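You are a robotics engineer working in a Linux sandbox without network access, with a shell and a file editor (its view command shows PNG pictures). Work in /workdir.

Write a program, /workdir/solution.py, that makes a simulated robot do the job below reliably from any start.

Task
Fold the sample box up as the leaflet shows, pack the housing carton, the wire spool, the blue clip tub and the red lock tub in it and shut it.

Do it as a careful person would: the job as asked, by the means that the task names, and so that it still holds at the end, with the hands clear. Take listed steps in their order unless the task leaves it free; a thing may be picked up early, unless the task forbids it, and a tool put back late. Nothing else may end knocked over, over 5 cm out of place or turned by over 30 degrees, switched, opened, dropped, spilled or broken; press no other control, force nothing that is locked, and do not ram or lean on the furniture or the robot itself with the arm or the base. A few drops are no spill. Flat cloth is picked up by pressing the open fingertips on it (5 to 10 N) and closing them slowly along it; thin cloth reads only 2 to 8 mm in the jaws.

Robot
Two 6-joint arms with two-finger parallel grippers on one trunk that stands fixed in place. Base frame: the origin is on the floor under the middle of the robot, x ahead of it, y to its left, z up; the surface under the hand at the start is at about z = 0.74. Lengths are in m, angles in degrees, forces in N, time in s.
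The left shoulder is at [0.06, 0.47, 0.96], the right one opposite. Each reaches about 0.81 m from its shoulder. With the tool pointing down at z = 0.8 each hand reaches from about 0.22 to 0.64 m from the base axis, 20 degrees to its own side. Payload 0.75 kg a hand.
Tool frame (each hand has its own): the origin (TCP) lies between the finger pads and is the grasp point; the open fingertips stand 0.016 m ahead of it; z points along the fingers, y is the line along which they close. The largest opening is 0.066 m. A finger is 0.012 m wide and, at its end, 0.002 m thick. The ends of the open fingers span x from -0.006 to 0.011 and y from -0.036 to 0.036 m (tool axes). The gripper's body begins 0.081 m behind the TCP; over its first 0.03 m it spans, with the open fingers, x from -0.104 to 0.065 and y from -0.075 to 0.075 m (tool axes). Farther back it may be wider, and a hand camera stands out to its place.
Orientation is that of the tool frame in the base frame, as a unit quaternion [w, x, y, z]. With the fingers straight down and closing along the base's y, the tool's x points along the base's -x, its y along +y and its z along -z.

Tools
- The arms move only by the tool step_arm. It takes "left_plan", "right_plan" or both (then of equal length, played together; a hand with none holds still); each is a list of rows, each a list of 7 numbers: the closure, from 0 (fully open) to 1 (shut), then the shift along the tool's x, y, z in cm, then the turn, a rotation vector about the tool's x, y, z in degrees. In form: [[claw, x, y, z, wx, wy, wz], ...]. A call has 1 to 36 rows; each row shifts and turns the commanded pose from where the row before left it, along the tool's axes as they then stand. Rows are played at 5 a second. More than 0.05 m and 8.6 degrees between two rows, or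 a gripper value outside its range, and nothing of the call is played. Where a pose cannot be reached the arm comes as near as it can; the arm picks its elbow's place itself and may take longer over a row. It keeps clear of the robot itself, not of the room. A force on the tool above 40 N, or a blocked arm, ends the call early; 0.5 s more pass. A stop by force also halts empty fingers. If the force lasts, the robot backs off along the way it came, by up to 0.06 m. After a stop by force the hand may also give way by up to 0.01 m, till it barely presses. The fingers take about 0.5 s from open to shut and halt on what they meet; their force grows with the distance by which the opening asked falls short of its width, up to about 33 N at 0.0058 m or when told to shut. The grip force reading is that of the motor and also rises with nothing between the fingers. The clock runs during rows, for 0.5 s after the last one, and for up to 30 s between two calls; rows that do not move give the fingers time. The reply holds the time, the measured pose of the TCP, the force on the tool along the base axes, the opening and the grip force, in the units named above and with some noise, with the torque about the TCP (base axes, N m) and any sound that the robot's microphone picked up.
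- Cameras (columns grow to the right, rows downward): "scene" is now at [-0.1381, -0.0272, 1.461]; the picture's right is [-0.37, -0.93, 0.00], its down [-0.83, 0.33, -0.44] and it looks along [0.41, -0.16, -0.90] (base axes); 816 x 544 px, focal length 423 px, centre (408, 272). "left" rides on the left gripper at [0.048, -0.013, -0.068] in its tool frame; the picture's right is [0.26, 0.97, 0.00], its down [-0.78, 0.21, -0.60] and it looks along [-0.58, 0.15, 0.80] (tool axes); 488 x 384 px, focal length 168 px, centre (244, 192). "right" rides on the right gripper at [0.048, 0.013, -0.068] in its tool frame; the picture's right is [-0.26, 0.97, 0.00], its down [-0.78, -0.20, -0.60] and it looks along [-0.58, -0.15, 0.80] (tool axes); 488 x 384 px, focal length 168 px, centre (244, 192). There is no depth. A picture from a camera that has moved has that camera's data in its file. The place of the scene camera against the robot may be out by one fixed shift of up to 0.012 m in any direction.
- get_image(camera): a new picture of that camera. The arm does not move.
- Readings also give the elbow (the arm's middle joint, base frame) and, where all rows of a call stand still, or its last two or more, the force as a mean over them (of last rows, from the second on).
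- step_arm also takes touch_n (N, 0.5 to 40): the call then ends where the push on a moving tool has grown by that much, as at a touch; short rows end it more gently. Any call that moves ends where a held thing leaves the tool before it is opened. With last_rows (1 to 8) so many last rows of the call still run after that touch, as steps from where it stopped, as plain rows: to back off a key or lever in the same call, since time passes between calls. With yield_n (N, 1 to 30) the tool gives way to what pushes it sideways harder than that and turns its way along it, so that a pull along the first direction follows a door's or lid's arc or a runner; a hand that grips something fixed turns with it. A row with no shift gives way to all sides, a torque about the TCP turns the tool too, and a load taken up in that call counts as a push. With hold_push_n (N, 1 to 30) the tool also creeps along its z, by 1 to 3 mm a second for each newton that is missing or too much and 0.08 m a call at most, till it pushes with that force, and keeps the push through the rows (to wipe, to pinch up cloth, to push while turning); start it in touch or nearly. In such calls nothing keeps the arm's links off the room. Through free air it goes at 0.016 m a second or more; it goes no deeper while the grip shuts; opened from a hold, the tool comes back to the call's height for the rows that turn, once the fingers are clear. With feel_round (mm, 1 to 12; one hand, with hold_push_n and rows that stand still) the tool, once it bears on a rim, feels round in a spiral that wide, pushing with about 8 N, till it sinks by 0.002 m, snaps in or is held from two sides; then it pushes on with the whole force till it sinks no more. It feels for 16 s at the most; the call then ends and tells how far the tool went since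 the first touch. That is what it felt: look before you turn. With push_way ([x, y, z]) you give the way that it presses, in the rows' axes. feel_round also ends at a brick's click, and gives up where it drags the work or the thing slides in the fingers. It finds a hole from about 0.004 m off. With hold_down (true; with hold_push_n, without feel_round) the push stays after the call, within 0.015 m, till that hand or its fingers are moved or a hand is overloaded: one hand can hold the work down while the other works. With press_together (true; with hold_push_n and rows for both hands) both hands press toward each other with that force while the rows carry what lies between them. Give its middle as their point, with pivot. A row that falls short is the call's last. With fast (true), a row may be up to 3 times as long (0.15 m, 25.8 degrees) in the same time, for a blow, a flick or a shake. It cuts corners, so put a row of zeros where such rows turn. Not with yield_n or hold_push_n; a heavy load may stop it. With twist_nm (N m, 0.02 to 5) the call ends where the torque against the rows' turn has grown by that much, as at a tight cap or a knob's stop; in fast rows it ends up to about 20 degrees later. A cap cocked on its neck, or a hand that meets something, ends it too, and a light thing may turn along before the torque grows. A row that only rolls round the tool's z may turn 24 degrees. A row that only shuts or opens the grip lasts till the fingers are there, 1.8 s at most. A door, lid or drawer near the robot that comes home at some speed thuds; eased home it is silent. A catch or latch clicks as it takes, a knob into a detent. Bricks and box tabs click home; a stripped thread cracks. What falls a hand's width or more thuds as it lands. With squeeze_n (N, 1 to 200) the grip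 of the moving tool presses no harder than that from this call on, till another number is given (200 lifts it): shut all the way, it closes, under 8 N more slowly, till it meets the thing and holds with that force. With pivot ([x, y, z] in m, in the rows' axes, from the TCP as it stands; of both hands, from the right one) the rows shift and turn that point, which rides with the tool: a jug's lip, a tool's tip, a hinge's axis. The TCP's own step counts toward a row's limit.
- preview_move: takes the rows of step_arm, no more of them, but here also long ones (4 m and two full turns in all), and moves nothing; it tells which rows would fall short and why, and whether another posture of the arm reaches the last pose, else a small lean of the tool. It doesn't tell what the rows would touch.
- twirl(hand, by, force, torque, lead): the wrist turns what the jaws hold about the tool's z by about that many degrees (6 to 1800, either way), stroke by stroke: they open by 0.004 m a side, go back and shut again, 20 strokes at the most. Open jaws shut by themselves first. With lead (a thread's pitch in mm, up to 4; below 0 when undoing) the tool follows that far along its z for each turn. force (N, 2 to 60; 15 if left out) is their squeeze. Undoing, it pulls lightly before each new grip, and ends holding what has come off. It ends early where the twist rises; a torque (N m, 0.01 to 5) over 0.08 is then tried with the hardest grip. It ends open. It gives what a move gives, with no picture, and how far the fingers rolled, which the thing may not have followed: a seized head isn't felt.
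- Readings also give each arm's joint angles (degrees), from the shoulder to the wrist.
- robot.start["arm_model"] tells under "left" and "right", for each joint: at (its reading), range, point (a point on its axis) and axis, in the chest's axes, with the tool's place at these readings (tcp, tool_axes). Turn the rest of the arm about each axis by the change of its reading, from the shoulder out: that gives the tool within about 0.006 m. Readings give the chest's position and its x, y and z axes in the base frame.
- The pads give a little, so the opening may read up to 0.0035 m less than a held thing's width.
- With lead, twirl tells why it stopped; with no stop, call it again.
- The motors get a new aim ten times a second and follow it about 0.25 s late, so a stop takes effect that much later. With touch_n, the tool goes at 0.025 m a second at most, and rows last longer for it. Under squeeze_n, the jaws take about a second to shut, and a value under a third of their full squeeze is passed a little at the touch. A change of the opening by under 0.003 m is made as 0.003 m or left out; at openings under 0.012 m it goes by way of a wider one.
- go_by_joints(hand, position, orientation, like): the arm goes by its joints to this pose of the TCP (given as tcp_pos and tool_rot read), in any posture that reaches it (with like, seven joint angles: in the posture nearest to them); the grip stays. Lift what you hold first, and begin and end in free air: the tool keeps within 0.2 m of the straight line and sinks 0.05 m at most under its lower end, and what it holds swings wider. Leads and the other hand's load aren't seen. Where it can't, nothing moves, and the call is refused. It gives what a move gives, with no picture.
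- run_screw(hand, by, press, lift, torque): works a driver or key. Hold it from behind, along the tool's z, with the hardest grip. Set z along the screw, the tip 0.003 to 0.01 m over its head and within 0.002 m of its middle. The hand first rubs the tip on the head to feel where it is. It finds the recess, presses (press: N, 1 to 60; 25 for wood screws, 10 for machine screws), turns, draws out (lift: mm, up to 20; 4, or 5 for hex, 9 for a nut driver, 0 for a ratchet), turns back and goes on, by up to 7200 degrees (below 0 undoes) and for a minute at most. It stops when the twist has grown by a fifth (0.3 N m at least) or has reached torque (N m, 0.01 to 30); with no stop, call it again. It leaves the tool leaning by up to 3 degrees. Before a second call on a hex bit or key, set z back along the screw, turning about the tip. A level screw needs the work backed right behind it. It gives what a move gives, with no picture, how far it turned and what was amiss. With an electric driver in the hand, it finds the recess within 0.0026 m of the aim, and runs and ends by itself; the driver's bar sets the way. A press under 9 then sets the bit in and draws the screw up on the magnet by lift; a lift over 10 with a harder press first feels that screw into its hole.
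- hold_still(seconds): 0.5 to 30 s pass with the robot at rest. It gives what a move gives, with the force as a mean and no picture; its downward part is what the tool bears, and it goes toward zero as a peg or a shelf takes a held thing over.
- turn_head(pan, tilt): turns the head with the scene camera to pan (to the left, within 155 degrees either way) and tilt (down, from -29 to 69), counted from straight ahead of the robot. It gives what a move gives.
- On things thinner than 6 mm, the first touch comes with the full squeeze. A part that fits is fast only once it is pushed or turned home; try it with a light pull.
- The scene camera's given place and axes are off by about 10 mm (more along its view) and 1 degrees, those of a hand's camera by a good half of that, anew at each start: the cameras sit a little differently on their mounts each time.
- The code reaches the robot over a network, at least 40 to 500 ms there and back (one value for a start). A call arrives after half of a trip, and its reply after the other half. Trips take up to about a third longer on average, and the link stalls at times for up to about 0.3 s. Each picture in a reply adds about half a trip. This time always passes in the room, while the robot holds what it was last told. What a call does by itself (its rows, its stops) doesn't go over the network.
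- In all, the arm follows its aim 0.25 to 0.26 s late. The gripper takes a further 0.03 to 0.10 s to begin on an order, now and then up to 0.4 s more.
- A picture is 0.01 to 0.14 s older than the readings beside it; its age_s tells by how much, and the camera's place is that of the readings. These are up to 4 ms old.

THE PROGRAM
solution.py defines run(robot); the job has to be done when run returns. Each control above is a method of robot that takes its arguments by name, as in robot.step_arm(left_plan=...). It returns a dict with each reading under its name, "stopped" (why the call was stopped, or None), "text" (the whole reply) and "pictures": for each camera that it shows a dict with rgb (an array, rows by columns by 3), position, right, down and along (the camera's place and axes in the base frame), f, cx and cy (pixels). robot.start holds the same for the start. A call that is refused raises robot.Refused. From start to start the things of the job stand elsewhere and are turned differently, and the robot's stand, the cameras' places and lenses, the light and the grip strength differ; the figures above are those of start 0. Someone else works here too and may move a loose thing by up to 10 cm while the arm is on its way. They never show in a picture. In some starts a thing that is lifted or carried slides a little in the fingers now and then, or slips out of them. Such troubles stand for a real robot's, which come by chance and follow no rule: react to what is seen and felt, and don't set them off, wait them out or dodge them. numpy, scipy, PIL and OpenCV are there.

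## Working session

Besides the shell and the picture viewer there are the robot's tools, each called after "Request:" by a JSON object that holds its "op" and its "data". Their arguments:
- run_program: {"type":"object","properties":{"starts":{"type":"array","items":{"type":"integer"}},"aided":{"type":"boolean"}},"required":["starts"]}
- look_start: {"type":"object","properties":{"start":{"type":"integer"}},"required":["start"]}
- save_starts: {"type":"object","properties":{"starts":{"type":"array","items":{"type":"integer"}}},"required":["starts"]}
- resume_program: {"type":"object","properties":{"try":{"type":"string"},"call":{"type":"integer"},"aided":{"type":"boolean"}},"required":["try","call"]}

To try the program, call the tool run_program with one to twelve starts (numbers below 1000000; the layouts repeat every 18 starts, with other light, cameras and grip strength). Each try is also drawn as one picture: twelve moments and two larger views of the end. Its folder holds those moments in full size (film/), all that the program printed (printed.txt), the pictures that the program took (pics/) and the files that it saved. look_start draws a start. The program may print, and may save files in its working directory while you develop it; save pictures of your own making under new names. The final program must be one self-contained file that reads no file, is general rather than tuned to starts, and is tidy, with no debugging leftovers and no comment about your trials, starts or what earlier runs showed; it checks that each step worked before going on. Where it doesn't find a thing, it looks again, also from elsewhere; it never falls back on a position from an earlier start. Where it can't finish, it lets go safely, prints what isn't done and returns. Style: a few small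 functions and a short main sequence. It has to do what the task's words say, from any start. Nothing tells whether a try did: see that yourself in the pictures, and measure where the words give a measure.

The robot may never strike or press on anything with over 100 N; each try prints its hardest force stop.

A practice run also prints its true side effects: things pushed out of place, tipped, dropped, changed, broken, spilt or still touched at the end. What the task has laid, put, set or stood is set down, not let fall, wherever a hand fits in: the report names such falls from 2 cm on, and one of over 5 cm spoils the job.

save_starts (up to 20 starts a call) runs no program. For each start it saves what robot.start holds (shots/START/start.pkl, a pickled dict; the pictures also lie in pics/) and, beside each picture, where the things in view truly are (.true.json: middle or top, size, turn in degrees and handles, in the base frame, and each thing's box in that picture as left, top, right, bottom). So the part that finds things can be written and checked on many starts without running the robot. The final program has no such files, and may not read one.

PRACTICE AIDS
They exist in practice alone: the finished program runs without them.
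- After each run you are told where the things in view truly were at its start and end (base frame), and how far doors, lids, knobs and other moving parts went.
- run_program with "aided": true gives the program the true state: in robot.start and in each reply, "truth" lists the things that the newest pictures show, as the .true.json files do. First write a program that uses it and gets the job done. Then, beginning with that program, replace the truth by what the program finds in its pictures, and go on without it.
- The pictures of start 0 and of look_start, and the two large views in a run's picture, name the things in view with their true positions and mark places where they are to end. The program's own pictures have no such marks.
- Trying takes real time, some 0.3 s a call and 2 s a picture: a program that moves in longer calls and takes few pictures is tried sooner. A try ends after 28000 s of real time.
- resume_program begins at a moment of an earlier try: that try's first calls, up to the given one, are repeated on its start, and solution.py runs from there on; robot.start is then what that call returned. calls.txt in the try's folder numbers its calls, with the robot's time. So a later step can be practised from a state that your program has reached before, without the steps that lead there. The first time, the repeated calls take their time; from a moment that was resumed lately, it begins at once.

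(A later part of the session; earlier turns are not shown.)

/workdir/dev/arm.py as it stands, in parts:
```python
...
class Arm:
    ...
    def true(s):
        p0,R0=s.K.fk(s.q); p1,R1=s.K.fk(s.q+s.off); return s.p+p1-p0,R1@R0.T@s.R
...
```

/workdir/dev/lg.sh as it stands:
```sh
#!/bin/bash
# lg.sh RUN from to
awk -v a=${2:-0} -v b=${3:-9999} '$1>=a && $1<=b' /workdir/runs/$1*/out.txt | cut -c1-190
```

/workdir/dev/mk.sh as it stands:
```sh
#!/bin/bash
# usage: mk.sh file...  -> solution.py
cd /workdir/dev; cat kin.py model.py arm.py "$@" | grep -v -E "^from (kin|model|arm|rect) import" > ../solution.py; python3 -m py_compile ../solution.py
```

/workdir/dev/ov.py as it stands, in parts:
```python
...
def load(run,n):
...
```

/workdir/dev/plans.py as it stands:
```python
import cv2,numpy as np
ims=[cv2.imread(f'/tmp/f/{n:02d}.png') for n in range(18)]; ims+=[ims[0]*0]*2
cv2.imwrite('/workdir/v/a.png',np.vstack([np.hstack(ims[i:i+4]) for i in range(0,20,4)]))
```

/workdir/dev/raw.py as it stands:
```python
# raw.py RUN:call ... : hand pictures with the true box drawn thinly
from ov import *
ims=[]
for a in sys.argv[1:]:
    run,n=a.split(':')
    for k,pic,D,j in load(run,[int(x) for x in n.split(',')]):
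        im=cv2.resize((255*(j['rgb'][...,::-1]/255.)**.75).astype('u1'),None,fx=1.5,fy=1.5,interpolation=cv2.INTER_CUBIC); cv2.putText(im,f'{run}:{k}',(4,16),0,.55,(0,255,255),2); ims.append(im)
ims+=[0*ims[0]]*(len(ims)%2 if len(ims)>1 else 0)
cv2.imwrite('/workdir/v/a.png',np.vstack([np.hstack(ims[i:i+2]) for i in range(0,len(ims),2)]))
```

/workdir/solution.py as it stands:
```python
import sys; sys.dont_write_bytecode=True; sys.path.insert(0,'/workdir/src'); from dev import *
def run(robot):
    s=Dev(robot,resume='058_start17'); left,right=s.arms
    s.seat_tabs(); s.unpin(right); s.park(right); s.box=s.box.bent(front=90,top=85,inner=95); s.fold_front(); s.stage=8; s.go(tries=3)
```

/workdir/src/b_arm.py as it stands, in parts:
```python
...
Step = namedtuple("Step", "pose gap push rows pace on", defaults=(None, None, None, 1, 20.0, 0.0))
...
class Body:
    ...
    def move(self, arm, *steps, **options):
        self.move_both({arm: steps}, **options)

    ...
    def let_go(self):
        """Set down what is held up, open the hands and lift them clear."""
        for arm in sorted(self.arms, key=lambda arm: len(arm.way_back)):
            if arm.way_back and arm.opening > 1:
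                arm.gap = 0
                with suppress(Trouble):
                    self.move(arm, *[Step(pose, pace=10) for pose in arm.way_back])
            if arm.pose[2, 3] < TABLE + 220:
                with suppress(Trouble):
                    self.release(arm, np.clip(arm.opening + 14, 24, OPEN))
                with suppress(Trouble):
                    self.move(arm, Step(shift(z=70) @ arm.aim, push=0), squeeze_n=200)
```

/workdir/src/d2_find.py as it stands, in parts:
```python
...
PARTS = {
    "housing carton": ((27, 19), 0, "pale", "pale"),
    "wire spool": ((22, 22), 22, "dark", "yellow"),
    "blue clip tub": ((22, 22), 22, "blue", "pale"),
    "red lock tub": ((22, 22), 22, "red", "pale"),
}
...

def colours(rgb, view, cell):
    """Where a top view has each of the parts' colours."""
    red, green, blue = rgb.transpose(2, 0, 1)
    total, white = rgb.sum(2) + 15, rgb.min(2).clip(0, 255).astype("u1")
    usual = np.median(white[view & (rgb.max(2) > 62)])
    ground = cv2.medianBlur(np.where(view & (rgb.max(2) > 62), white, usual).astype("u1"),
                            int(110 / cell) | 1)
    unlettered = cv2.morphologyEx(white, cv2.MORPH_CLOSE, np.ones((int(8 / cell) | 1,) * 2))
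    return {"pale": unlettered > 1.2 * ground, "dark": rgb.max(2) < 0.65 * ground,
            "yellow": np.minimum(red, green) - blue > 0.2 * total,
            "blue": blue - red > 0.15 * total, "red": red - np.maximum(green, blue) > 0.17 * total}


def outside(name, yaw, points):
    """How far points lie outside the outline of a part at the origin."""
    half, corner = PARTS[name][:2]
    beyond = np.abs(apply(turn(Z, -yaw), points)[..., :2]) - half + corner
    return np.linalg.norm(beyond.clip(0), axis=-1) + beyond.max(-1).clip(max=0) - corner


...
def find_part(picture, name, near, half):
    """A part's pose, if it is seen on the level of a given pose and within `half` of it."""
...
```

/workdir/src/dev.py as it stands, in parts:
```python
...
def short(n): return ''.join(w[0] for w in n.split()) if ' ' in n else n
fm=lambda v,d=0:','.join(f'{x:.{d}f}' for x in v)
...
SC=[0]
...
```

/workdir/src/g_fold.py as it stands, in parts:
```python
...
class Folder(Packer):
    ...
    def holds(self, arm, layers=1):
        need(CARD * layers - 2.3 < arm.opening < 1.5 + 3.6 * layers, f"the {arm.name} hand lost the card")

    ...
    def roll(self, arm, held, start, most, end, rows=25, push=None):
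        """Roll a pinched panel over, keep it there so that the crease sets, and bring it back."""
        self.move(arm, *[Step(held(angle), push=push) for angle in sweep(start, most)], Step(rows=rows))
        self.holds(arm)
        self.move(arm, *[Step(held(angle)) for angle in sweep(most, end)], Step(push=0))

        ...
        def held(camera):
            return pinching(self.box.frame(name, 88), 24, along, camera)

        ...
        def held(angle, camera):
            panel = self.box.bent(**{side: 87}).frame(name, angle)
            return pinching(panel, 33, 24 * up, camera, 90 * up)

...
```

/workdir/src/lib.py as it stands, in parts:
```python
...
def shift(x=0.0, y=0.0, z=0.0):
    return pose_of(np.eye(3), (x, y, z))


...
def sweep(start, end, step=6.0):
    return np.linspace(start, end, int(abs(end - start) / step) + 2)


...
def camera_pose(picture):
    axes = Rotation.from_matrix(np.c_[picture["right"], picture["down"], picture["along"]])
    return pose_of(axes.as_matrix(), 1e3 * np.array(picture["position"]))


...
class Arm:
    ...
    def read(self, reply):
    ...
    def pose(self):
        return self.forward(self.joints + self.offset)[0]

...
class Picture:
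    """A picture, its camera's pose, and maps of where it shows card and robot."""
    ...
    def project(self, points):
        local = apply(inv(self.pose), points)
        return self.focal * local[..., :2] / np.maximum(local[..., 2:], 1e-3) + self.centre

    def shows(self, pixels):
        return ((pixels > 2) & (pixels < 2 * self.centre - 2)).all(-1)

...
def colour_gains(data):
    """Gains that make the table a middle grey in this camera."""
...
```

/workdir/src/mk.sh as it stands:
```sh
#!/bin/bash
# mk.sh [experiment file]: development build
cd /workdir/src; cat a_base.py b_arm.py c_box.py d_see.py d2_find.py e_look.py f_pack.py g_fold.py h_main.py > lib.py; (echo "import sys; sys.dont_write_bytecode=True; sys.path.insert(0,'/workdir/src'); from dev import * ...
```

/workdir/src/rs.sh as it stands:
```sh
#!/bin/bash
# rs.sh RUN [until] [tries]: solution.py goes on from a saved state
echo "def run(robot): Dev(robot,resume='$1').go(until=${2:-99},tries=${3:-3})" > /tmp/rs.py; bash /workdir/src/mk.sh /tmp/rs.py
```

```bash
cd /workdir; bash dev/lg.sh 060 200 320 | grep -v "let_go"
```

```text
210 resumed at 486.0 486.0
211 seat_tab l 1,79,27 e 0,1,-2 g22/0 F8 fs=88 ns=88 ffe=90 fbe=84 nfe=90 nbe=84 front=90 top=72 inner=107 @=334,-28,-2 hc@=526,156,0 ws@=642,203,0 bct@=335,262,0 rlt@=302,339,0
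212 seat_tab l 2,79,9 e 2,5,-3 g22/0 F10 top=80 inner=99 @=335,-24,-2 heard: click, click
212 seat_tab r 5,-54,3 e 6,-8,1 r -1,-1,2 g0/26 F23  heard: click, click
213 seat_tab l 0,69,14 e 1,2,-1 g22/0 F17 
214 release l -0,68,73 e 0,1,-1 g60/0 F8 
215 unpin r 4,-50,103 e 4,-1,1 g0/25 F7 @=334,-21,-2
218 fit l s0.46 1.3,-5.0,-0.1 0.1,-0.0,-0.7 fs=76/89 ns=81/89 ffe=84/90 nfe=79/90 top=85/80 inner=95/99
219 fold_fro l 2,73,48 e -0,1,-1 g0/25 F29 top=90 inner=90
220 fold_fro l -1,72,106 e 1,1,-2 g60/0 F8 @=337,-20,-3
220 ===== 8 fold the back wall, the wings and the flap 516
222 fit scene s0.95 3.6,-4.7,-0.5 -0.2,0.1,-0.5
224 fit l s0.90 0.8,-5.2,0.5 0.0,-0.0,-0.0
226 grasp l -0,73,80 e -1,0,-1 g40/0 F6 
227 fit l s0.75 1.4,-4.7,-0.3 0.1,0.0,-0.1
228 grasp l 2,74,16 e 0,3,-4 g8/27 F5 @=337,-18,-3
229 raise_ba l 2,70,17 e -1,1,-1 g8/27 F4 back=-2 @=336,-2,-3(48, 34)
230 jump r @=336,-1,-2(48, 34)
231 raise_ba r -4,-267,189 e -2,1,-2 g2/33 F3 lid=-3 @=336,-1,-2(46, 34)
232 raise_ba l 3,74,16 e 0,4,-4 g8/27 F21 lid=14 @=337,-16,-2
232 raise_ba r -3,-219,171 e -0,0,-1 g2/33 F12 
233 raise_ba r 0,-55,214 e -0,1,2 g2/33 F18 back=88 @=337,-17,-2
234 raise_ba r -3,-232,162 e 0,1,2 g2/33 F5 fbe=86 lid=3
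235 release r -3,-271,207 e 0,1,1 g60/0 F8 nbe=86 back=36 lid=1
236 fold_lid l 3,74,16 e 0,4,-4 g8/27 F16 
238 fit r s0.86 1.8,-4.1,0.3 0.0,0.0,-0.4 ns=94/89 lid=6/1
240 grasp r 129,-265,135 e -1,0,-2 g40/0 F6 
241 fit r s0.34 0.0,-4.4,-0.0 -0.0,0.1,-0.1 ns=94/89 lid=6/1
242 grasp r 112,-220,99 e -2,-0,-2 g2/33 F4 
244 roll r 57,-193,132 e 3,-5,-1 r 1,1,-2 g5/33 F12 lid=-6 flap=-16 fw=148 @=336,-18,-2(2, 1)
244 TROUBLE the right hand lost the card holds<roll<fold_wing<fold_lid
244 LET GO
245 release l 18,64,81 e -0,-0,1 g60/0 F8 top=88 lid=6 @=329,-12,4(10, 6)
247 release r 28,-231,182 e -1,-1,1 g60/0 F12 lid=-1 flap=-4 fw=89 @=325,-11,3
249 jump l back=34
251 fit scene s0.83 2.9,-4.8,1.3 -0.4,-0.1,-1.2 ns=94/89 lid=4/-1 flap=-0/-4 fw=-0/89
253 fit r s0.88 2.0,-5.2,0.3 0.0,0.1,-0.7 ns=94/89 flap=0/-4
255 fit scene s0.93 3.4,-5.0,-0.0 -0.4,0.0,-1.0 ns=94/89 flap=0/-4
257 fit l s0.85 0.6,-5.3,0.1 -0.0,0.0,-0.8 ns=94/89 flap=0/-4
259 grasp l 1,74,80 e -1,1,-0 g40/0 F6 
260 fit l s0.72 1.9,-5.2,-0.3 0.1,-0.0,-0.6 ns=94/89 flap=0/-4
261 grasp l 2,74,18 e 1,3,-2 g8/26 F7 inner=92 @=326,-9,3
262 fold_lid l 3,74,18 e 1,3,-2 g8/26 F22 
263 swing l 2,74,18 e 1,3,-2 g8/27 F10 
264 carry l 2,74,18 e 1,3,-2 g8/26 F10 @=340,-7,14
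265 swing l 2,73,18 e 1,3,-2 g8/26 F21 
267 fit r s0.90 0.6,-5.5,-0.2 0.0,0.1,-0.3 ns=94/89 flap=0/-4
269 grasp r -132,-276,123 e -2,-0,0 g40/0 F8 
270 fit r s0.77 -0.8,-3.6,-0.1 0.0,0.1,-0.1 ns=94/89 flap=0/-4
271 grasp r -115,-227,91 e -1,-0,1 g2/33 F10 
273 roll r -55,-201,123 e -2,-3,-1 r 0,-1,2 g5/33 F9 lid=-5 flap=-19 nw=150
274 roll r -80,-184,141 e -0,-2,-0 g2/34 F13 lid=-2 flap=-7 nw=94
275 fold_win r -84,-211,117 e -1,-1,1 g2/33 F6 lid=-4 nw=89
276 release r -85,-251,159 e -2,-1,-2 g60/0 F8 
278 fit r s0.87 0.6,-4.5,-0.4 -0.1,0.1,-0.4 ns=94/89 flap=0/-7
280 grasp r -3,-318,150 e -1,0,1 g40/0 F6 
281 fit r s0.75 -0.8,-4.3,0.1 -0.0,-0.0,-0.8 ns=94/89 flap=0/-7
282 grasp r -6,-267,117 e -1,0,-1 g2/33 F6 lid=-1 flap=-1
283 fold_fla r -5,-288,26 e -0,-1,-1 g2/33 F13 flap=79
284 roll r -7,-277,16 e -2,-1,-4 g2/34 F10 flap=125
285 roll r -3,-278,17 e -3,-1,-4 g2/33 F15 flap=121 @=340,-7,13
286 fold_fla r -6,-255,117 e -1,-2,-2 g2/33 F8 lid=1 flap=73 @=340,-7,14
287 release r -6,-238,177 e -1,1,0 g60/0 F7 
288 swing l 2,73,18 e 1,4,-2 g8/26 F7 @=340,-6,14
289 carry l 3,74,20 e -1,0,0 g8/26 F10 @=324,-12,3(2, 0)
290 swing l 3,74,18 e -1,0,-2 g8/27 F14 @=324,-12,3
291 jump r back=12
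292 fit r s0.86 1.3,-5.1,0.5 0.1,0.0,-0.5 ns=94/89 nw=96/89
293 release l 3,73,79 e -0,-1,-0 g60/0 F8 
293 ===== 9 pack the parts 685
294 jump l lid=-1
296 fit scene s0.90 2.2,-4.7,0.6 -0.3,-0.0,-1.0 ns=94/89 nw=96/89
298 fit l s0.87 -0.2,-4.9,0.1 -0.0,0.0,-0.6 ns=94/89 nw=95/89
298 pick l ws 634,194 -> 357,-49
300 pick l 320,188,70 e -1,-1,-1 g66/0 F6 
301 part ws s0.85 3.0,-6.5 
302 pick l 331,193,4 e -1,1,-1 g66/0 F9 
303 pick l 331,193,3 e -1,1,-2 g42/34 F18 ws@=642,204,0
303 lean 0,22
304 move_par l 30,-40,31 e -1,-1,-2 g42/32 F5 ws@=356,-48,29
305 move_par l 29,-38,6 e -2,1,-2 g42/33 F10 ws@=355,-45,3
306 move_par l 31,-40,90 e -0,-1,1 g66/0 F8 ws@=355,-46,3
307 part ws s0.20 None 
307 TROUBLE the wire spool is not where it should be spot<pack<attempt
307 LET GO
308 release l 32,-16,142 e 1,1,-2 g60/0 F20 
311 fit scene s0.89 2.3,-4.6,0.3 -0.4,-0.0,-1.1 ns=94/89 nw=95/89
317 TROUBLE not to be seen: wire spool attempt
```

View /workdir/runs/060_start17/film.png

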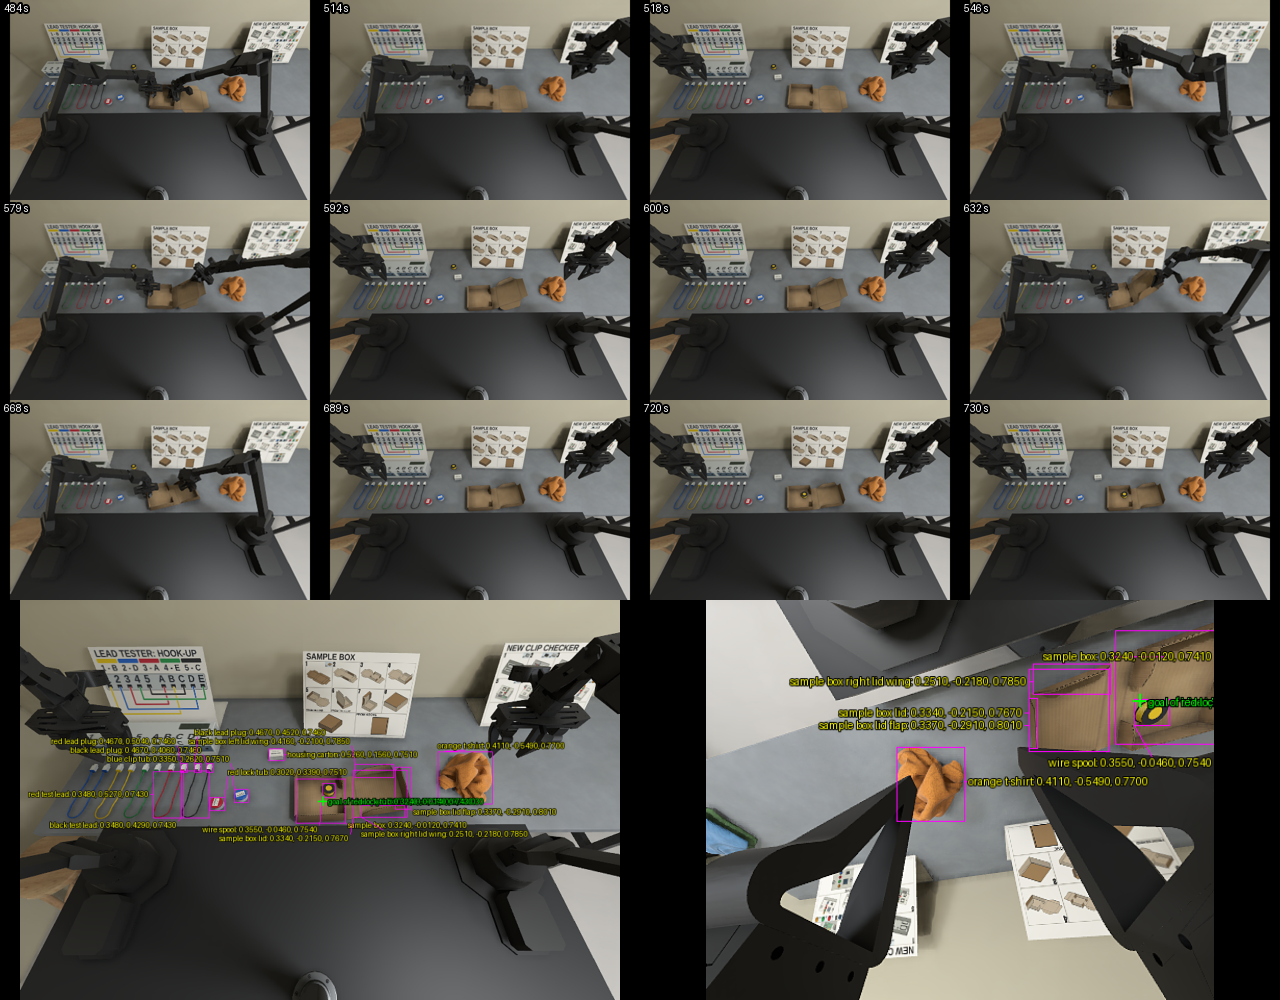

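```bash
cd /workdir/dev; python3 raw.py 060:307,301,314,316; ls ../runs/060_start17/d | tail; ls ../runs/041_start17/d ../runs/042_start17/d ../runs/043_start17/d
```

```text
267_right.pkl
270_right.pkl
278_right.pkl
281_right.pkl
292_right.pkl
298_left.pkl
301_left.pkl
307_left.pkl
313_left.pkl
316_right.pkl
../runs/041_start17/d:
187_right.pkl
191_right.pkl
194_right.pkl
200_right.pkl
203_right.pkl
209_right.pkl
212_right.pkl
218_right.pkl

../runs/042_start17/d:
221_left.pkl
230_left.pkl

../runs/043_start17/d:
221_left.pkl
230_left.pkl
232_left.pkl
234_left.pkl
239_left.pkl
241_left.pkl
```

View /workdir/v/a.png

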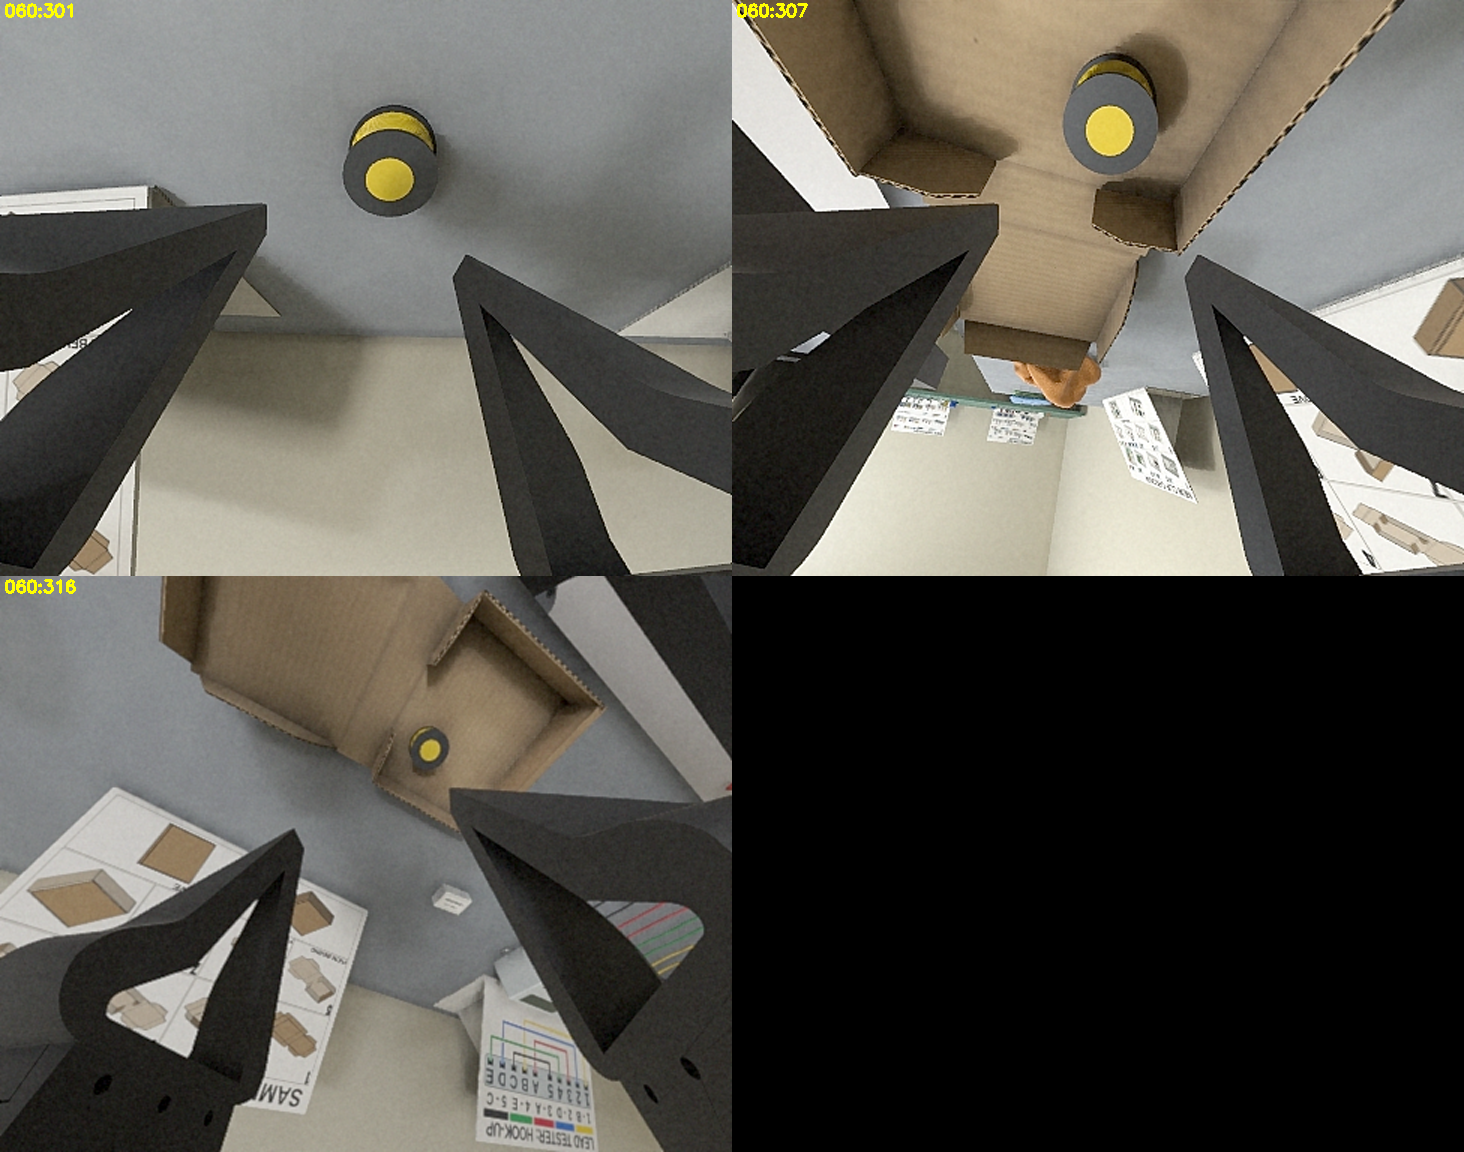

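```bash
cd /workdir/src; python3 - <<'E'
s=open('d2_find.py').read()
i=s.index('def colours'); j=s.index('def outside')
s=s[:i]+'''def colours(rgb, view, cell):
    """Where a top view has each of the parts' colours."""
    red, green, blue = rgb.transpose(2, 0, 1)
    total, light, white = rgb.sum(2) + 15, rgb.max(2), rgb.min(2)
    lit = view & (light > 62)

    def ground(image):
        image = np.where(lit, image, np.median(image[lit]))
        return cv2.medianBlur(image.clip(0, 255).astype("u1"), int(110 / cell) | 1)

    unlettered = cv2.morphologyEx(white, cv2.MORPH_CLOSE, np.ones((int(8 / cell) | 1,) * 2))
    return {"pale": unlettered > 1.2 * ground(white),
            "dark": (light < 0.65 * ground(light)) & (red - blue < 0.2 * light + 10),
            "yellow": np.minimum(red, green) - blue > 0.2 * total,
            "blue": blue - red > 0.15 * total, "red": red - np.maximum(green, blue) > 0.17 * total}


'''+s[j:]
open('d2_find.py','w').write(s)
E
bash mk.sh; cd ../dev; cat > t_p.py <<'E'
# parts in saved hand pictures
from ov import *
for a in sys.argv[1:]:
    run,n=(a.split(':')+[''])[:2]
    for k,pic,D,j in load(run,[int(x) for x in n.split(',')] if n else None):
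        o=[]
        for name in PARTS:
            t=D['things'].get(name)
            if not t: continue
            c=np.array(t['centre'])*1e3
            if not pic.shows(pic.project(c)) or np.linalg.norm(c-pic.pose[:3,3])>330: continue
            p=find_part(pic,name,shift(c[0]+10,c[1]-10,c[2]-11),110)
            o.append(f"{short(name)} s{SC[-1]:.2f} "+(fm(p[:2,3]-c[:2],1) if p is not None else '--'))
        if o: print(run,k,*o)
E
python3 t_p.py 060:301,307,313,316 043; ls; cat dryall.sh; ls ../shots | wc -l
```

```text
060 301 ws s0.83 4.0,-7.0
060 307 ws s0.95 2.5,-4.0
043 221 hc s0.95 -0.5,-10.0 bct s0.02 --
043 230 hc s0.00 --
043 232 hc s0.24 --
043 234 hc s0.04 --
043 239 hc s0.00 --
043 241 hc s0.00 --
a1.py
a2.py
a3.py
a4.py
a5.py
a5b.py
a6.py
a7.py
a8.py
arm.py
bare.pkl
common.py
dry.py
dry2.py
dryall.sh
e1.py
e2.py
e3.py
e4.py
e5.py
e6.py
e7.py
e8.py
e9.py
fake.py
fits.pkl
g.pkl
kin.py
lg.sh
maps.py
mk.sh
model.py
mont.py
ov.py
plans.py
raw.py
rect.py
st.py
t_b.py
t_e.py
t_h.py
t_it.py
t_items.py
t_m.py
t_p.py
t_see.py
t_w.py
cd /workdir/dev; timeout 550 python3 dry2.py 0 1 2 3 4 5 6 7 8 > /tmp/a.txt 2>&1 & timeout 550 python3 dry2.py 9 10 11 12 13 14 15 16 17 > /tmp/b.txt 2>&1; wait; cat /tmp/a.txt /tmp/b.txt | grep -v '^done' | sed 's/flip:plat=[0-9]* take_wall:plat=[0-9]*//; s/roll:hands=[0-9]* lift_front:hands=[0-9]* stroke:hands=[0-9]* unpin:hands=[0-9]*//'; python3 plans.py
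18
```

```bash
cd /workdir/dev; cat t_it.py | head -30; cat dry2.py
```

```text
from ov import *
ITEMS=('housing carton','wire spool','blue clip tub','red lock tub'); cols=[]
for n in range(18):
    S=pickle.load(open(f'/workdir/shots/{n}/start.pkl','rb')); d=S['pictures']['scene']; P=Picture(d,camera_pose(d),colour_gains(d))
    T=json.load(open(f'/workdir/shots/{n}/pics/000_scene.true.json')); T={t['name']:t for t in (T if isinstance(T,list) else T['things'])}; col=[]
    for k in ITEMS:
        u,v=P.project(np.array(T[k]['centre'])*1e3).round().astype(int); im=np.clip(P.rgb[v-22:v+22,u-22:u+22],0,255).astype('u1')
        col.append(cv2.resize(im[...,::-1],(100,100),interpolation=cv2.INTER_CUBIC))
    cols.append(np.vstack(col))
top=np.hstack(cols)
ims=[np.clip(p.rgb,0,255).astype('u1')[...,::-1] for r,n in (('040',[219]),('039',[177])) for k,p,D,j in load(r,n)]
low=np.hstack(ims); low=np.pad(low,((0,0),(0,top.shape[1]-low.shape[1]),(0,0)))
cv2.imwrite('/workdir/v/a.png',np.vstack([top,low]))
# dry run of the whole job on the planner's own beliefs: dry2.py START...
import sys,os,pickle,json,time
from fake import *
import dev
from dev import *
class Dry(Dev):
    def calibrate(s,v):
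        if not s.stays:
            s.box=Box(s.truth.pose); s.stays=[1]; d=s.robot.r.start['pictures']['scene']; P=Picture(d,camera_pose(d),s.gains['scene'])
            f=s.search(P,60,8,1.2); P.pose=s.box.pose@inv(f.model.pose)@P.pose; s.P=P
            s.parts={k:shift(*np.array(s.things[k]['centre'][:2])*1e3,TABLE)@turn(Z,s.things[k]['yaw']) for k in PARTS}; s.first=dict(s.parts); s.aided=False; s.learn=lambda r:None
        for arm in s.arms[::-1]:
            ok=0
            for x,y,*view in v:
                try: s.jump(arm,viewpoint(arm,apply(s.box.pose,(x,y,0)),*view)); ok+=1
                except Trouble: pass
            if ok<len(v): s.notes.append(f'{arm.name[0]}views{ok}')
            s.park(arm)
    def save(s): pass
    def flush(s): pass
    def overview(s): s.park(); return s.P
    def take_stock(s): s.park()
    def glance(s,arm,slid=0,**g):
        if sys._getframe(2).f_code.co_name in('flip','lift_front'): s.box=s.box.bent(**{k:v[0] for k,v in g.items()})
        return True
    def spot(s,*a): return 0
    def holds(s,*a): pass
    def pick(s,arm,name,goal,leans):
        s.robot.r.width=2e-3*PARTS[name][0][1]-.002; r=Job.pick(s,arm,name,goal,leans); s.moves.append((r[0][:3,3],goal[:3,3])); s.notes.append(f"{arm.name[0]}{short(name)}{np.degrees(np.arccos(-r[1][2,2])):.0f}"+('t' if abs(r[1][0,2])>.01 else '')); return r
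    def flip(s,arm,name,*a):
        s.robot.r.width=.045; Job.flip(s,arm,name,*a)
lib.need=lambda c,m,f=lib.need: f(c or 'came down' in m or 'get there' in m,m)
os.makedirs('/tmp/f',exist_ok=True); os.chdir('/tmp/f')
for n in map(int,sys.argv[1:]):
    t=time.time(); F=Fake(n); D=Dry(F); D.notes=[]; D.moves=[]; D.go(tries=1); print(n,round(F.t),'s',*D.notes,'|',*[f'{k[0]}@{k[1]}:{k[2]}={v}' for k,v in F.near.items()],f'cpu {time.time()-t:.0f}',flush=True)
    im=(255*(np.clip(D.P.top_view(D.P.rgb,PLAN)[0],0,255)/255)**.8).astype('u1')[...,::-1].copy(); im[D.table]=im[D.table]*.8+[0,40,0]
    D.box=Box(D.truth.pose); r=D.room(D.stations); im[r]=im[r]*.8+[0,0,50]
    im=cv2.resize(im[::-1,::-1],None,fx=2,fy=2); px=lambda p:(int((550-p[1])*.4),int((750-p[0])*.4))
    for a,b in [m for m in D.moves if m[1][2]<741]: cv2.line(im,px(a),px(b),(255,255,0),1); cv2.circle(im,px(b),9,(255,255,0),2)
    cv2.putText(im,str(n),(4,20),0,.7,(0,255,255),2); cv2.imwrite(f'/tmp/f/{n:02d}.png',im)
```

```bash
cd /workdir/dev; cat > t_s.py <<'E'
from ov import *
for n in range(18):
    S=pickle.load(open(f'/workdir/shots/{n}/start.pkl','rb')); d=S['pictures']['scene']; P=Picture(d,camera_pose(d),colour_gains(d))
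    T=json.load(open(f'/workdir/shots/{n}/pics/000_scene.true.json')); T={t['name']:t for t in (T if isinstance(T,list) else T['things'])}; o=[]
    for k in PARTS:
        p=find_part(P,k,BENCH,(240,480)); o.append(f"{short(k)} {SC[-1]:.2f} "+(fm(p[:2,3]-np.array(T[k]['centre'][:2])*1e3) if p is not None else '--'))
    print(n,*o,sep=' | ')
E
python3 t_s.py
cd ../src; python3 - <<'E'
def sub(f,a,b,n=1):
    s=open(f).read(); assert s.count(a)>=1,(f,a); open(f,'w').write(s.replace(a,b) if n==0 else s.replace(a,b,n))
sub('b_arm.py','key=lambda arm: len(arm.way_back))','key=lambda arm: (len(arm.way_back), -arm.pose[2, 3]))')
sub('g_fold.py','''Step(rows=rows))
        self.holds(arm)
        self.move(arm, *[Step(held(angle)) for angle in sweep(most, end)], Step(push=0))''','''Step(rows=rows))
        self.move(arm, *[Step(held(angle)) for angle in sweep(most, end)], Step(push=0))
        self.holds(arm)''')
E
bash rs.sh 060_start17 99 3
```

```text
0 | hc 0.98 5,-8 | ws 0.81 8,-6 | bct 0.77 6,-8 | rlt 0.81 4,-8
1 | hc 0.94 12,12 | ws 0.50 8,11 | bct 0.65 8,11 | rlt 0.63 9,9
2 | hc 0.97 32,6 | ws 0.66 34,5 | bct 0.77 27,4 | rlt 0.73 35,4
3 | hc 0.98 17,-9 | ws 0.46 20,-10 | bct 0.74 15,-8 | rlt 0.69 17,-9
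4 | hc 0.97 16,6 | ws 0.84 17,8 | bct 0.75 20,-0 | rlt 0.88 22,4
5 | hc 0.97 4,-6 | ws 0.71 0,-4 | bct 0.82 0,-6 | rlt 0.78 0,-4
6 | hc 0.96 2,-3 | ws 0.75 0,-2 | bct 0.77 -4,-4 | rlt 0.87 1,-3
7 | hc 0.96 12,-19 | ws 0.53 16,-18 | bct 0.76 12,-19 | rlt 0.79 15,-18
8 | hc 0.96 26,19 | ws 0.61 28,18 | bct 0.55 30,18 | rlt 0.76 26,17
9 | hc 0.97 12,9 | ws 0.74 16,6 | bct 0.80 10,12 | rlt 0.78 16,8
10 | hc 0.94 22,16 | ws 0.81 12,16 | bct 0.83 15,14 | rlt 0.86 14,15
11 | hc 0.64 -- | ws 0.55 -2,-10 | bct 0.76 -2,-14 | rlt 0.80 -2,-14
12 | hc 0.96 1,2 | ws 0.85 0,0 | bct 0.90 -2,1 | rlt 0.92 -3,2
13 | hc 0.96 24,-12 | ws 0.71 22,-12 | bct 0.77 21,-16 | rlt 0.90 18,-8
14 | hc 0.92 -22,5 | ws 0.58 -18,6 | bct 0.79 -21,4 | rlt 0.83 -16,5
15 | hc 0.94 0,6 | ws 0.64 -2,8 | bct 0.81 -2,5 | rlt 0.81 -2,6
16 | hc 1.00 0,-7 | ws 0.49 -2,-3 | bct 0.58 -4,-3 | rlt 0.56 -8,-4
17 | hc 0.98 12,18 | ws 0.65 15,20 | bct 0.89 6,16 | rlt 0.88 4,21
```

Request:
{"op": "resume_program", "data": {"try": "060_start17", "call": 293, "aided": true}}

```text
start 17: the program ran to its end; ended at 856 s after 72 calls; force stops 0; side effects: none; picture: runs/061_start17/film.png
truly, at the start (base frame, m): sample box middle [0.405, -0.088, 0.741], turned -167.0 degrees; housing carton middle [0.526, 0.156, 0.751], turned 96.0 degrees; sample box inside top [0.406, -0.09, 0.743], turned -167.0 degrees; wire spool middle [0.642, 0.203, 0.751], turned 96.0 degrees; blue clip tub middle [0.338, 0.178, 0.751], turned 103.0 degrees; red lock tub middle [0.302, 0.339, 0.751], turned -3.0 degrees; sample box right side middle [0.298, -0.113, 0.741], turned to 0.0 degrees (shut 90.0, open 0.0); sample box front wall middle [0.381, 0.014, 0.741], turned to -0.0 degrees (shut 90.0, open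 0.0); sample box right front ear middle [0.274, -0.009, 0.741], turned to -0.0 degrees (shut 90.0, open 0.0); sample box wall top middle [0.375, 0.041, 0.741], turned to -0.0 degrees (shut 90.0, open 0.0); sample box inner wall middle [0.369, 0.066, 0.741], turned to 0.0 degrees (shut 90.0, open 0.0); sample box back wall middle [0.43, -0.19, 0.741], turned to -0.0 degrees (shut 90.0, open 0.0); sample box right back ear middle [0.323, -0.215, 0.741], turned to 0.0 degrees (shut 90.0, open 0.0); sample box left side middle [0.513, -0.063, 0.741], turned to 0.0 degrees (shut 90.0, open 0.0); sample box left front ear middle [0.488, 0.042, 0.741], turned to -0.0 degrees (shut 90.0, open 0.0); black lead plug middle [0.467, 0.406, 0.746], turned -90.0 degrees
truly, at the end (base frame, m): sample box middle [0.324, -0.01, 0.741], turned -177.0 degrees; sample box inside top [0.324, -0.011, 0.743], turned -177.0 degrees; black test lead middle [0.348, 0.429, 0.743]; red test lead middle [0.348, 0.527, 0.743]; orange t-shirt middle [0.411, -0.549, 0.77], its own corners (two of the hem, then the upper outer ends) [[0.357, -0.567, 0.741], [0.369, -0.504, 0.741], [0.398, -0.453, 0.741], [0.457, -0.571, 0.745]], the middle of its top edge [0.4, -0.496, 0.771], 21% lying open; black lead plug middle [0.467, 0.406, 0.746], turned -90.0 degrees; black lead plug middle [0.467, 0.452, 0.746], turned -90.0 degrees; red lead plug middle [0.467, 0.504, 0.746], turned -90.0 degrees; red lead plug middle [0.467, 0.55, 0.746], turned -90.0 degrees; green lead plug middle [0.467, 0.602, 0.746], turned -90.0 degrees; sample box right back ear middle [0.267, -0.091, 0.765], turned to 89.4 degrees (shut 90.0, open 0.0)
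truly, parts that move: sample box right side turns from 90 (shut) to 0 (open) degrees: 0 at the start, 0 to 89.2 on the way, 89.2 at the end; sample box front wall turns from 90 (shut) to 0 (open) degrees: -0 at the start, -0 to 90.5 on the way, 89.4 at the end; sample box right front ear turns from 90 (shut) to 0 (open) degrees: -0 at the start, -0 to -0 on the way, -0 at the end; sample box wall top turns from 90 (shut) to 0 (open) degrees: -0 at the start, -0 to 90 on the way, 87.3 at the end; sample box inner wall turns from 90 (shut) to 0 (open) degrees: 0 at the start, 0 to 109.9 on the way, 91.8 at the end; sample box back wall turns from 90 (shut) to 0 (open) degrees: -0 at the start, -1.7 to 90.5 on the way, 87.3 at the end; sample box right back ear turns from 90 (shut) to 0 (open) degrees: 0 at the start, 0 to 90 on the way, 89.4 at the end; sample box left side turns from 90 (shut) to 0 (open) degrees: 0 at the start, 0 to 89.2 on the way, 89.2 at the end
316 pack the parts : the housing carton is not in the box
done 11 856
```

```bash
cd /workdir; bash dev/lg.sh 061 293 400 | grep -v "let_go"
```

```text
293 resumed at 684.6 684.6
293 ===== 9 pack the parts 685
294 jump l fs=89 ns=89 ffe=90 fbe=85 nfe=90 nbe=86 front=89 top=87 inner=92 back=12 flap=72 fw=89 nw=89 @=324,-12,3 hc@=526,156,0 ws@=642,203,0 bct@=335,262,0 rlt@=302,339,0
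296 fit scene s0.90 2.0,-4.8,0.8 -0.4,-0.1,-1.0 ns=94/89 nw=96/89
298 fit l s0.86 0.0,-4.7,0.0 -0.0,0.0,-0.6 ns=94/89 nw=95/89
298 pick l ws 636,194 -> 358,-49
300 pick l 322,188,69 e -1,-1,-2 g66/0 F7 
301 part ws s0.82 3.0,-6.5 
302 pick l 330,194,3 e -2,3,-3 g66/0 F18 
303 pick l 332,193,3 e 0,2,-3 g42/33 F22 ws@=643,204,0
303 lean 0,22
304 move_par l 30,-40,31 e -2,-1,-3 g42/34 F5 ws@=355,-47,29
305 move_par l 30,-40,7 e -2,-1,-1 g42/32 F5 ws@=356,-48,5
306 move_par l 32,-40,88 e 0,-1,-0 g66/0 F7 ws@=356,-48,3
307 part ws s0.93 1.7,-4.3 
307 pick l hc 525,148 -> 292,-52
309 pick l 209,149,68 e -1,-0,-2 g66/0 F6 
310 part hc s0.90 3.5,-6.0 y0
311 pick l 214,153,3 e -0,1,-2 g66/0 F6 
312 pick l 214,153,2 e -0,2,-4 g36/32 F11 hc@=527,157,0
312 lean 0,0
313 move_par l -37,-37,30 e -2,1,-4 g36/32 F4 hc@=289,-49,28
314 move_par l -37,-37,5 e -2,2,-2 g36/32 F4 hc@=289,-48,3
315 move_par l -37,-39,88 e -2,-0,-1 g66/0 F8 
316 part hc s0.90 -96.3,-20.6 y-3
316 TROUBLE the housing carton is not in the box pack<attempt
316 LET GO
317 release l -36,-39,150 e -2,-1,1 g60/0 F28 
319 fit scene s0.90 2.3,-4.9,0.4 -0.4,-0.0,-1.1 ns=94/89 nw=95/89
321 fit l s0.88 -0.2,-4.8,-0.0 -0.0,0.0,-0.6 ns=94/89 nw=95/89
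321 pick l bct 336,255 -> 355,13
323 pick l 26,266,71 e 0,0,0 g66/0 F7 
324 part bct s0.93 5.0,-5.5 
325 pick l 29,269,5 e -1,2,-1 g66/0 F6 
326 pick l 29,271,4 e -1,3,-1 g41/32 F5 bct@=336,263,1 tilt1
326 lean 0,0
327 move_par l 31,23,32 e -1,0,-1 g41/33 F6 bct@=353,16,29 tilt1
328 move_par l 31,23,7 e -1,1,-1 g41/33 F10 bct@=353,16,3 tilt1
329 move_par l 31,23,86 e -1,0,-3 g66/0 F8 bct@=354,16,3
330 part bct s0.91 2.3,-5.0 
330 pick l rlt 304,333 -> 289,10
332 pick l -2,346,71 e -1,1,0 g66/0 F7 
333 part rlt s0.91 7.0,-4.5 
334 pick l 2,350,5 e -1,3,-1 g66/0 F6 
335 pick l 2,350,4 e -1,3,-1 g41/28 F4 rlt@=303,341,0
335 lean 0,0
336 move_par l -34,25,32 e 0,2,-1 g41/28 F6 rlt@=288,14,29
337 move_par l -35,26,6 e -1,2,-1 g41/28 F5 rlt@=287,15,3
338 move_par l -35,24,86 e -1,1,-2 g66/0 F8 
339 part rlt s0.94 1.9,-5.2 
339 ===== 10 shut the lid 784
341 fit scene s0.88 2.6,-4.7,0.2 -0.4,0.0,-1.1 ns=95/89 nw=95/89
343 fit l s0.87 0.0,-4.4,0.1 -0.1,0.0,-0.6 ns=94/89 nw=95/89
345 push_lid l 1,77,48 e 0,3,-0 g0/26 F21 @=324,-12,3(4, 3) hc@=289,-47,9 tilt3 ws@=356,-47,9 tilt3 bct@=354,17,6 tilt3 rlt@=287,16,5 tilt3
346 jump r @=324,-11,3(2, 2) hc@=289,-47,7 tilt2 ws@=356,-47,7 tilt2 bct@=354,17,5 tilt2 rlt@=287,16,5 tilt2
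348 push_lid r 1,-49,92 e 2,2,3 g0/26 F12 fbe=90 nbe=90 back=90 lid=40 @=324,-11,3 hc@=289,-46,4 ws@=356,-46,4 bct@=354,17,3 rlt@=287,17,3
349 push_lid l 1,105,74 e 0,-1,-0 g0/26 F13 @=324,-10,3 hc@=289,-46,3 ws@=356,-45,3 bct@=354,18,3
350 push_lid r 0,-37,73 e 1,1,2 g0/26 F14 lid=63
351 push_lid l 1,59,81 e 1,1,1 g0/25 F14 flap=107
352 push_lid r -0,-34,62 e 0,1,2 g0/25 F11 lid=76 flap=103
352 push_lid l 1,64,56 e 0,1,-0 g0/26 F5 
353 push_lid r -0,-35,55 e 0,-1,-1 g0/26 F11 back=87 lid=86 flap=96
354 push_lid l 1,110,62 e -0,-0,-0 g0/26 F13 flap=90
355 push_lid r -2,-33,67 e -1,-0,0 g0/25 F8 lid=91 flap=88
356 unpin r -0,-33,167 e 0,-0,-0 g0/25 F7 
359 fit l s0.71 9.6,-4.4,0.3 0.0,-0.2,-0.5 ns=94/89 fbe=84/89 nbe=83/89 nw=95/89
361 shut l 10,67,116 e 0,2,-3 g60/0 F8 lid=93
363 fit l s0.76 0.2,-5.0,-0.1 -0.0,0.1,-0.6 ns=93/89 fbe=84/89 nbe=83/89 nw=95/89
363 LET GO
364 release l -61,17,257 e -0,1,-3 g60/0 F21 
```

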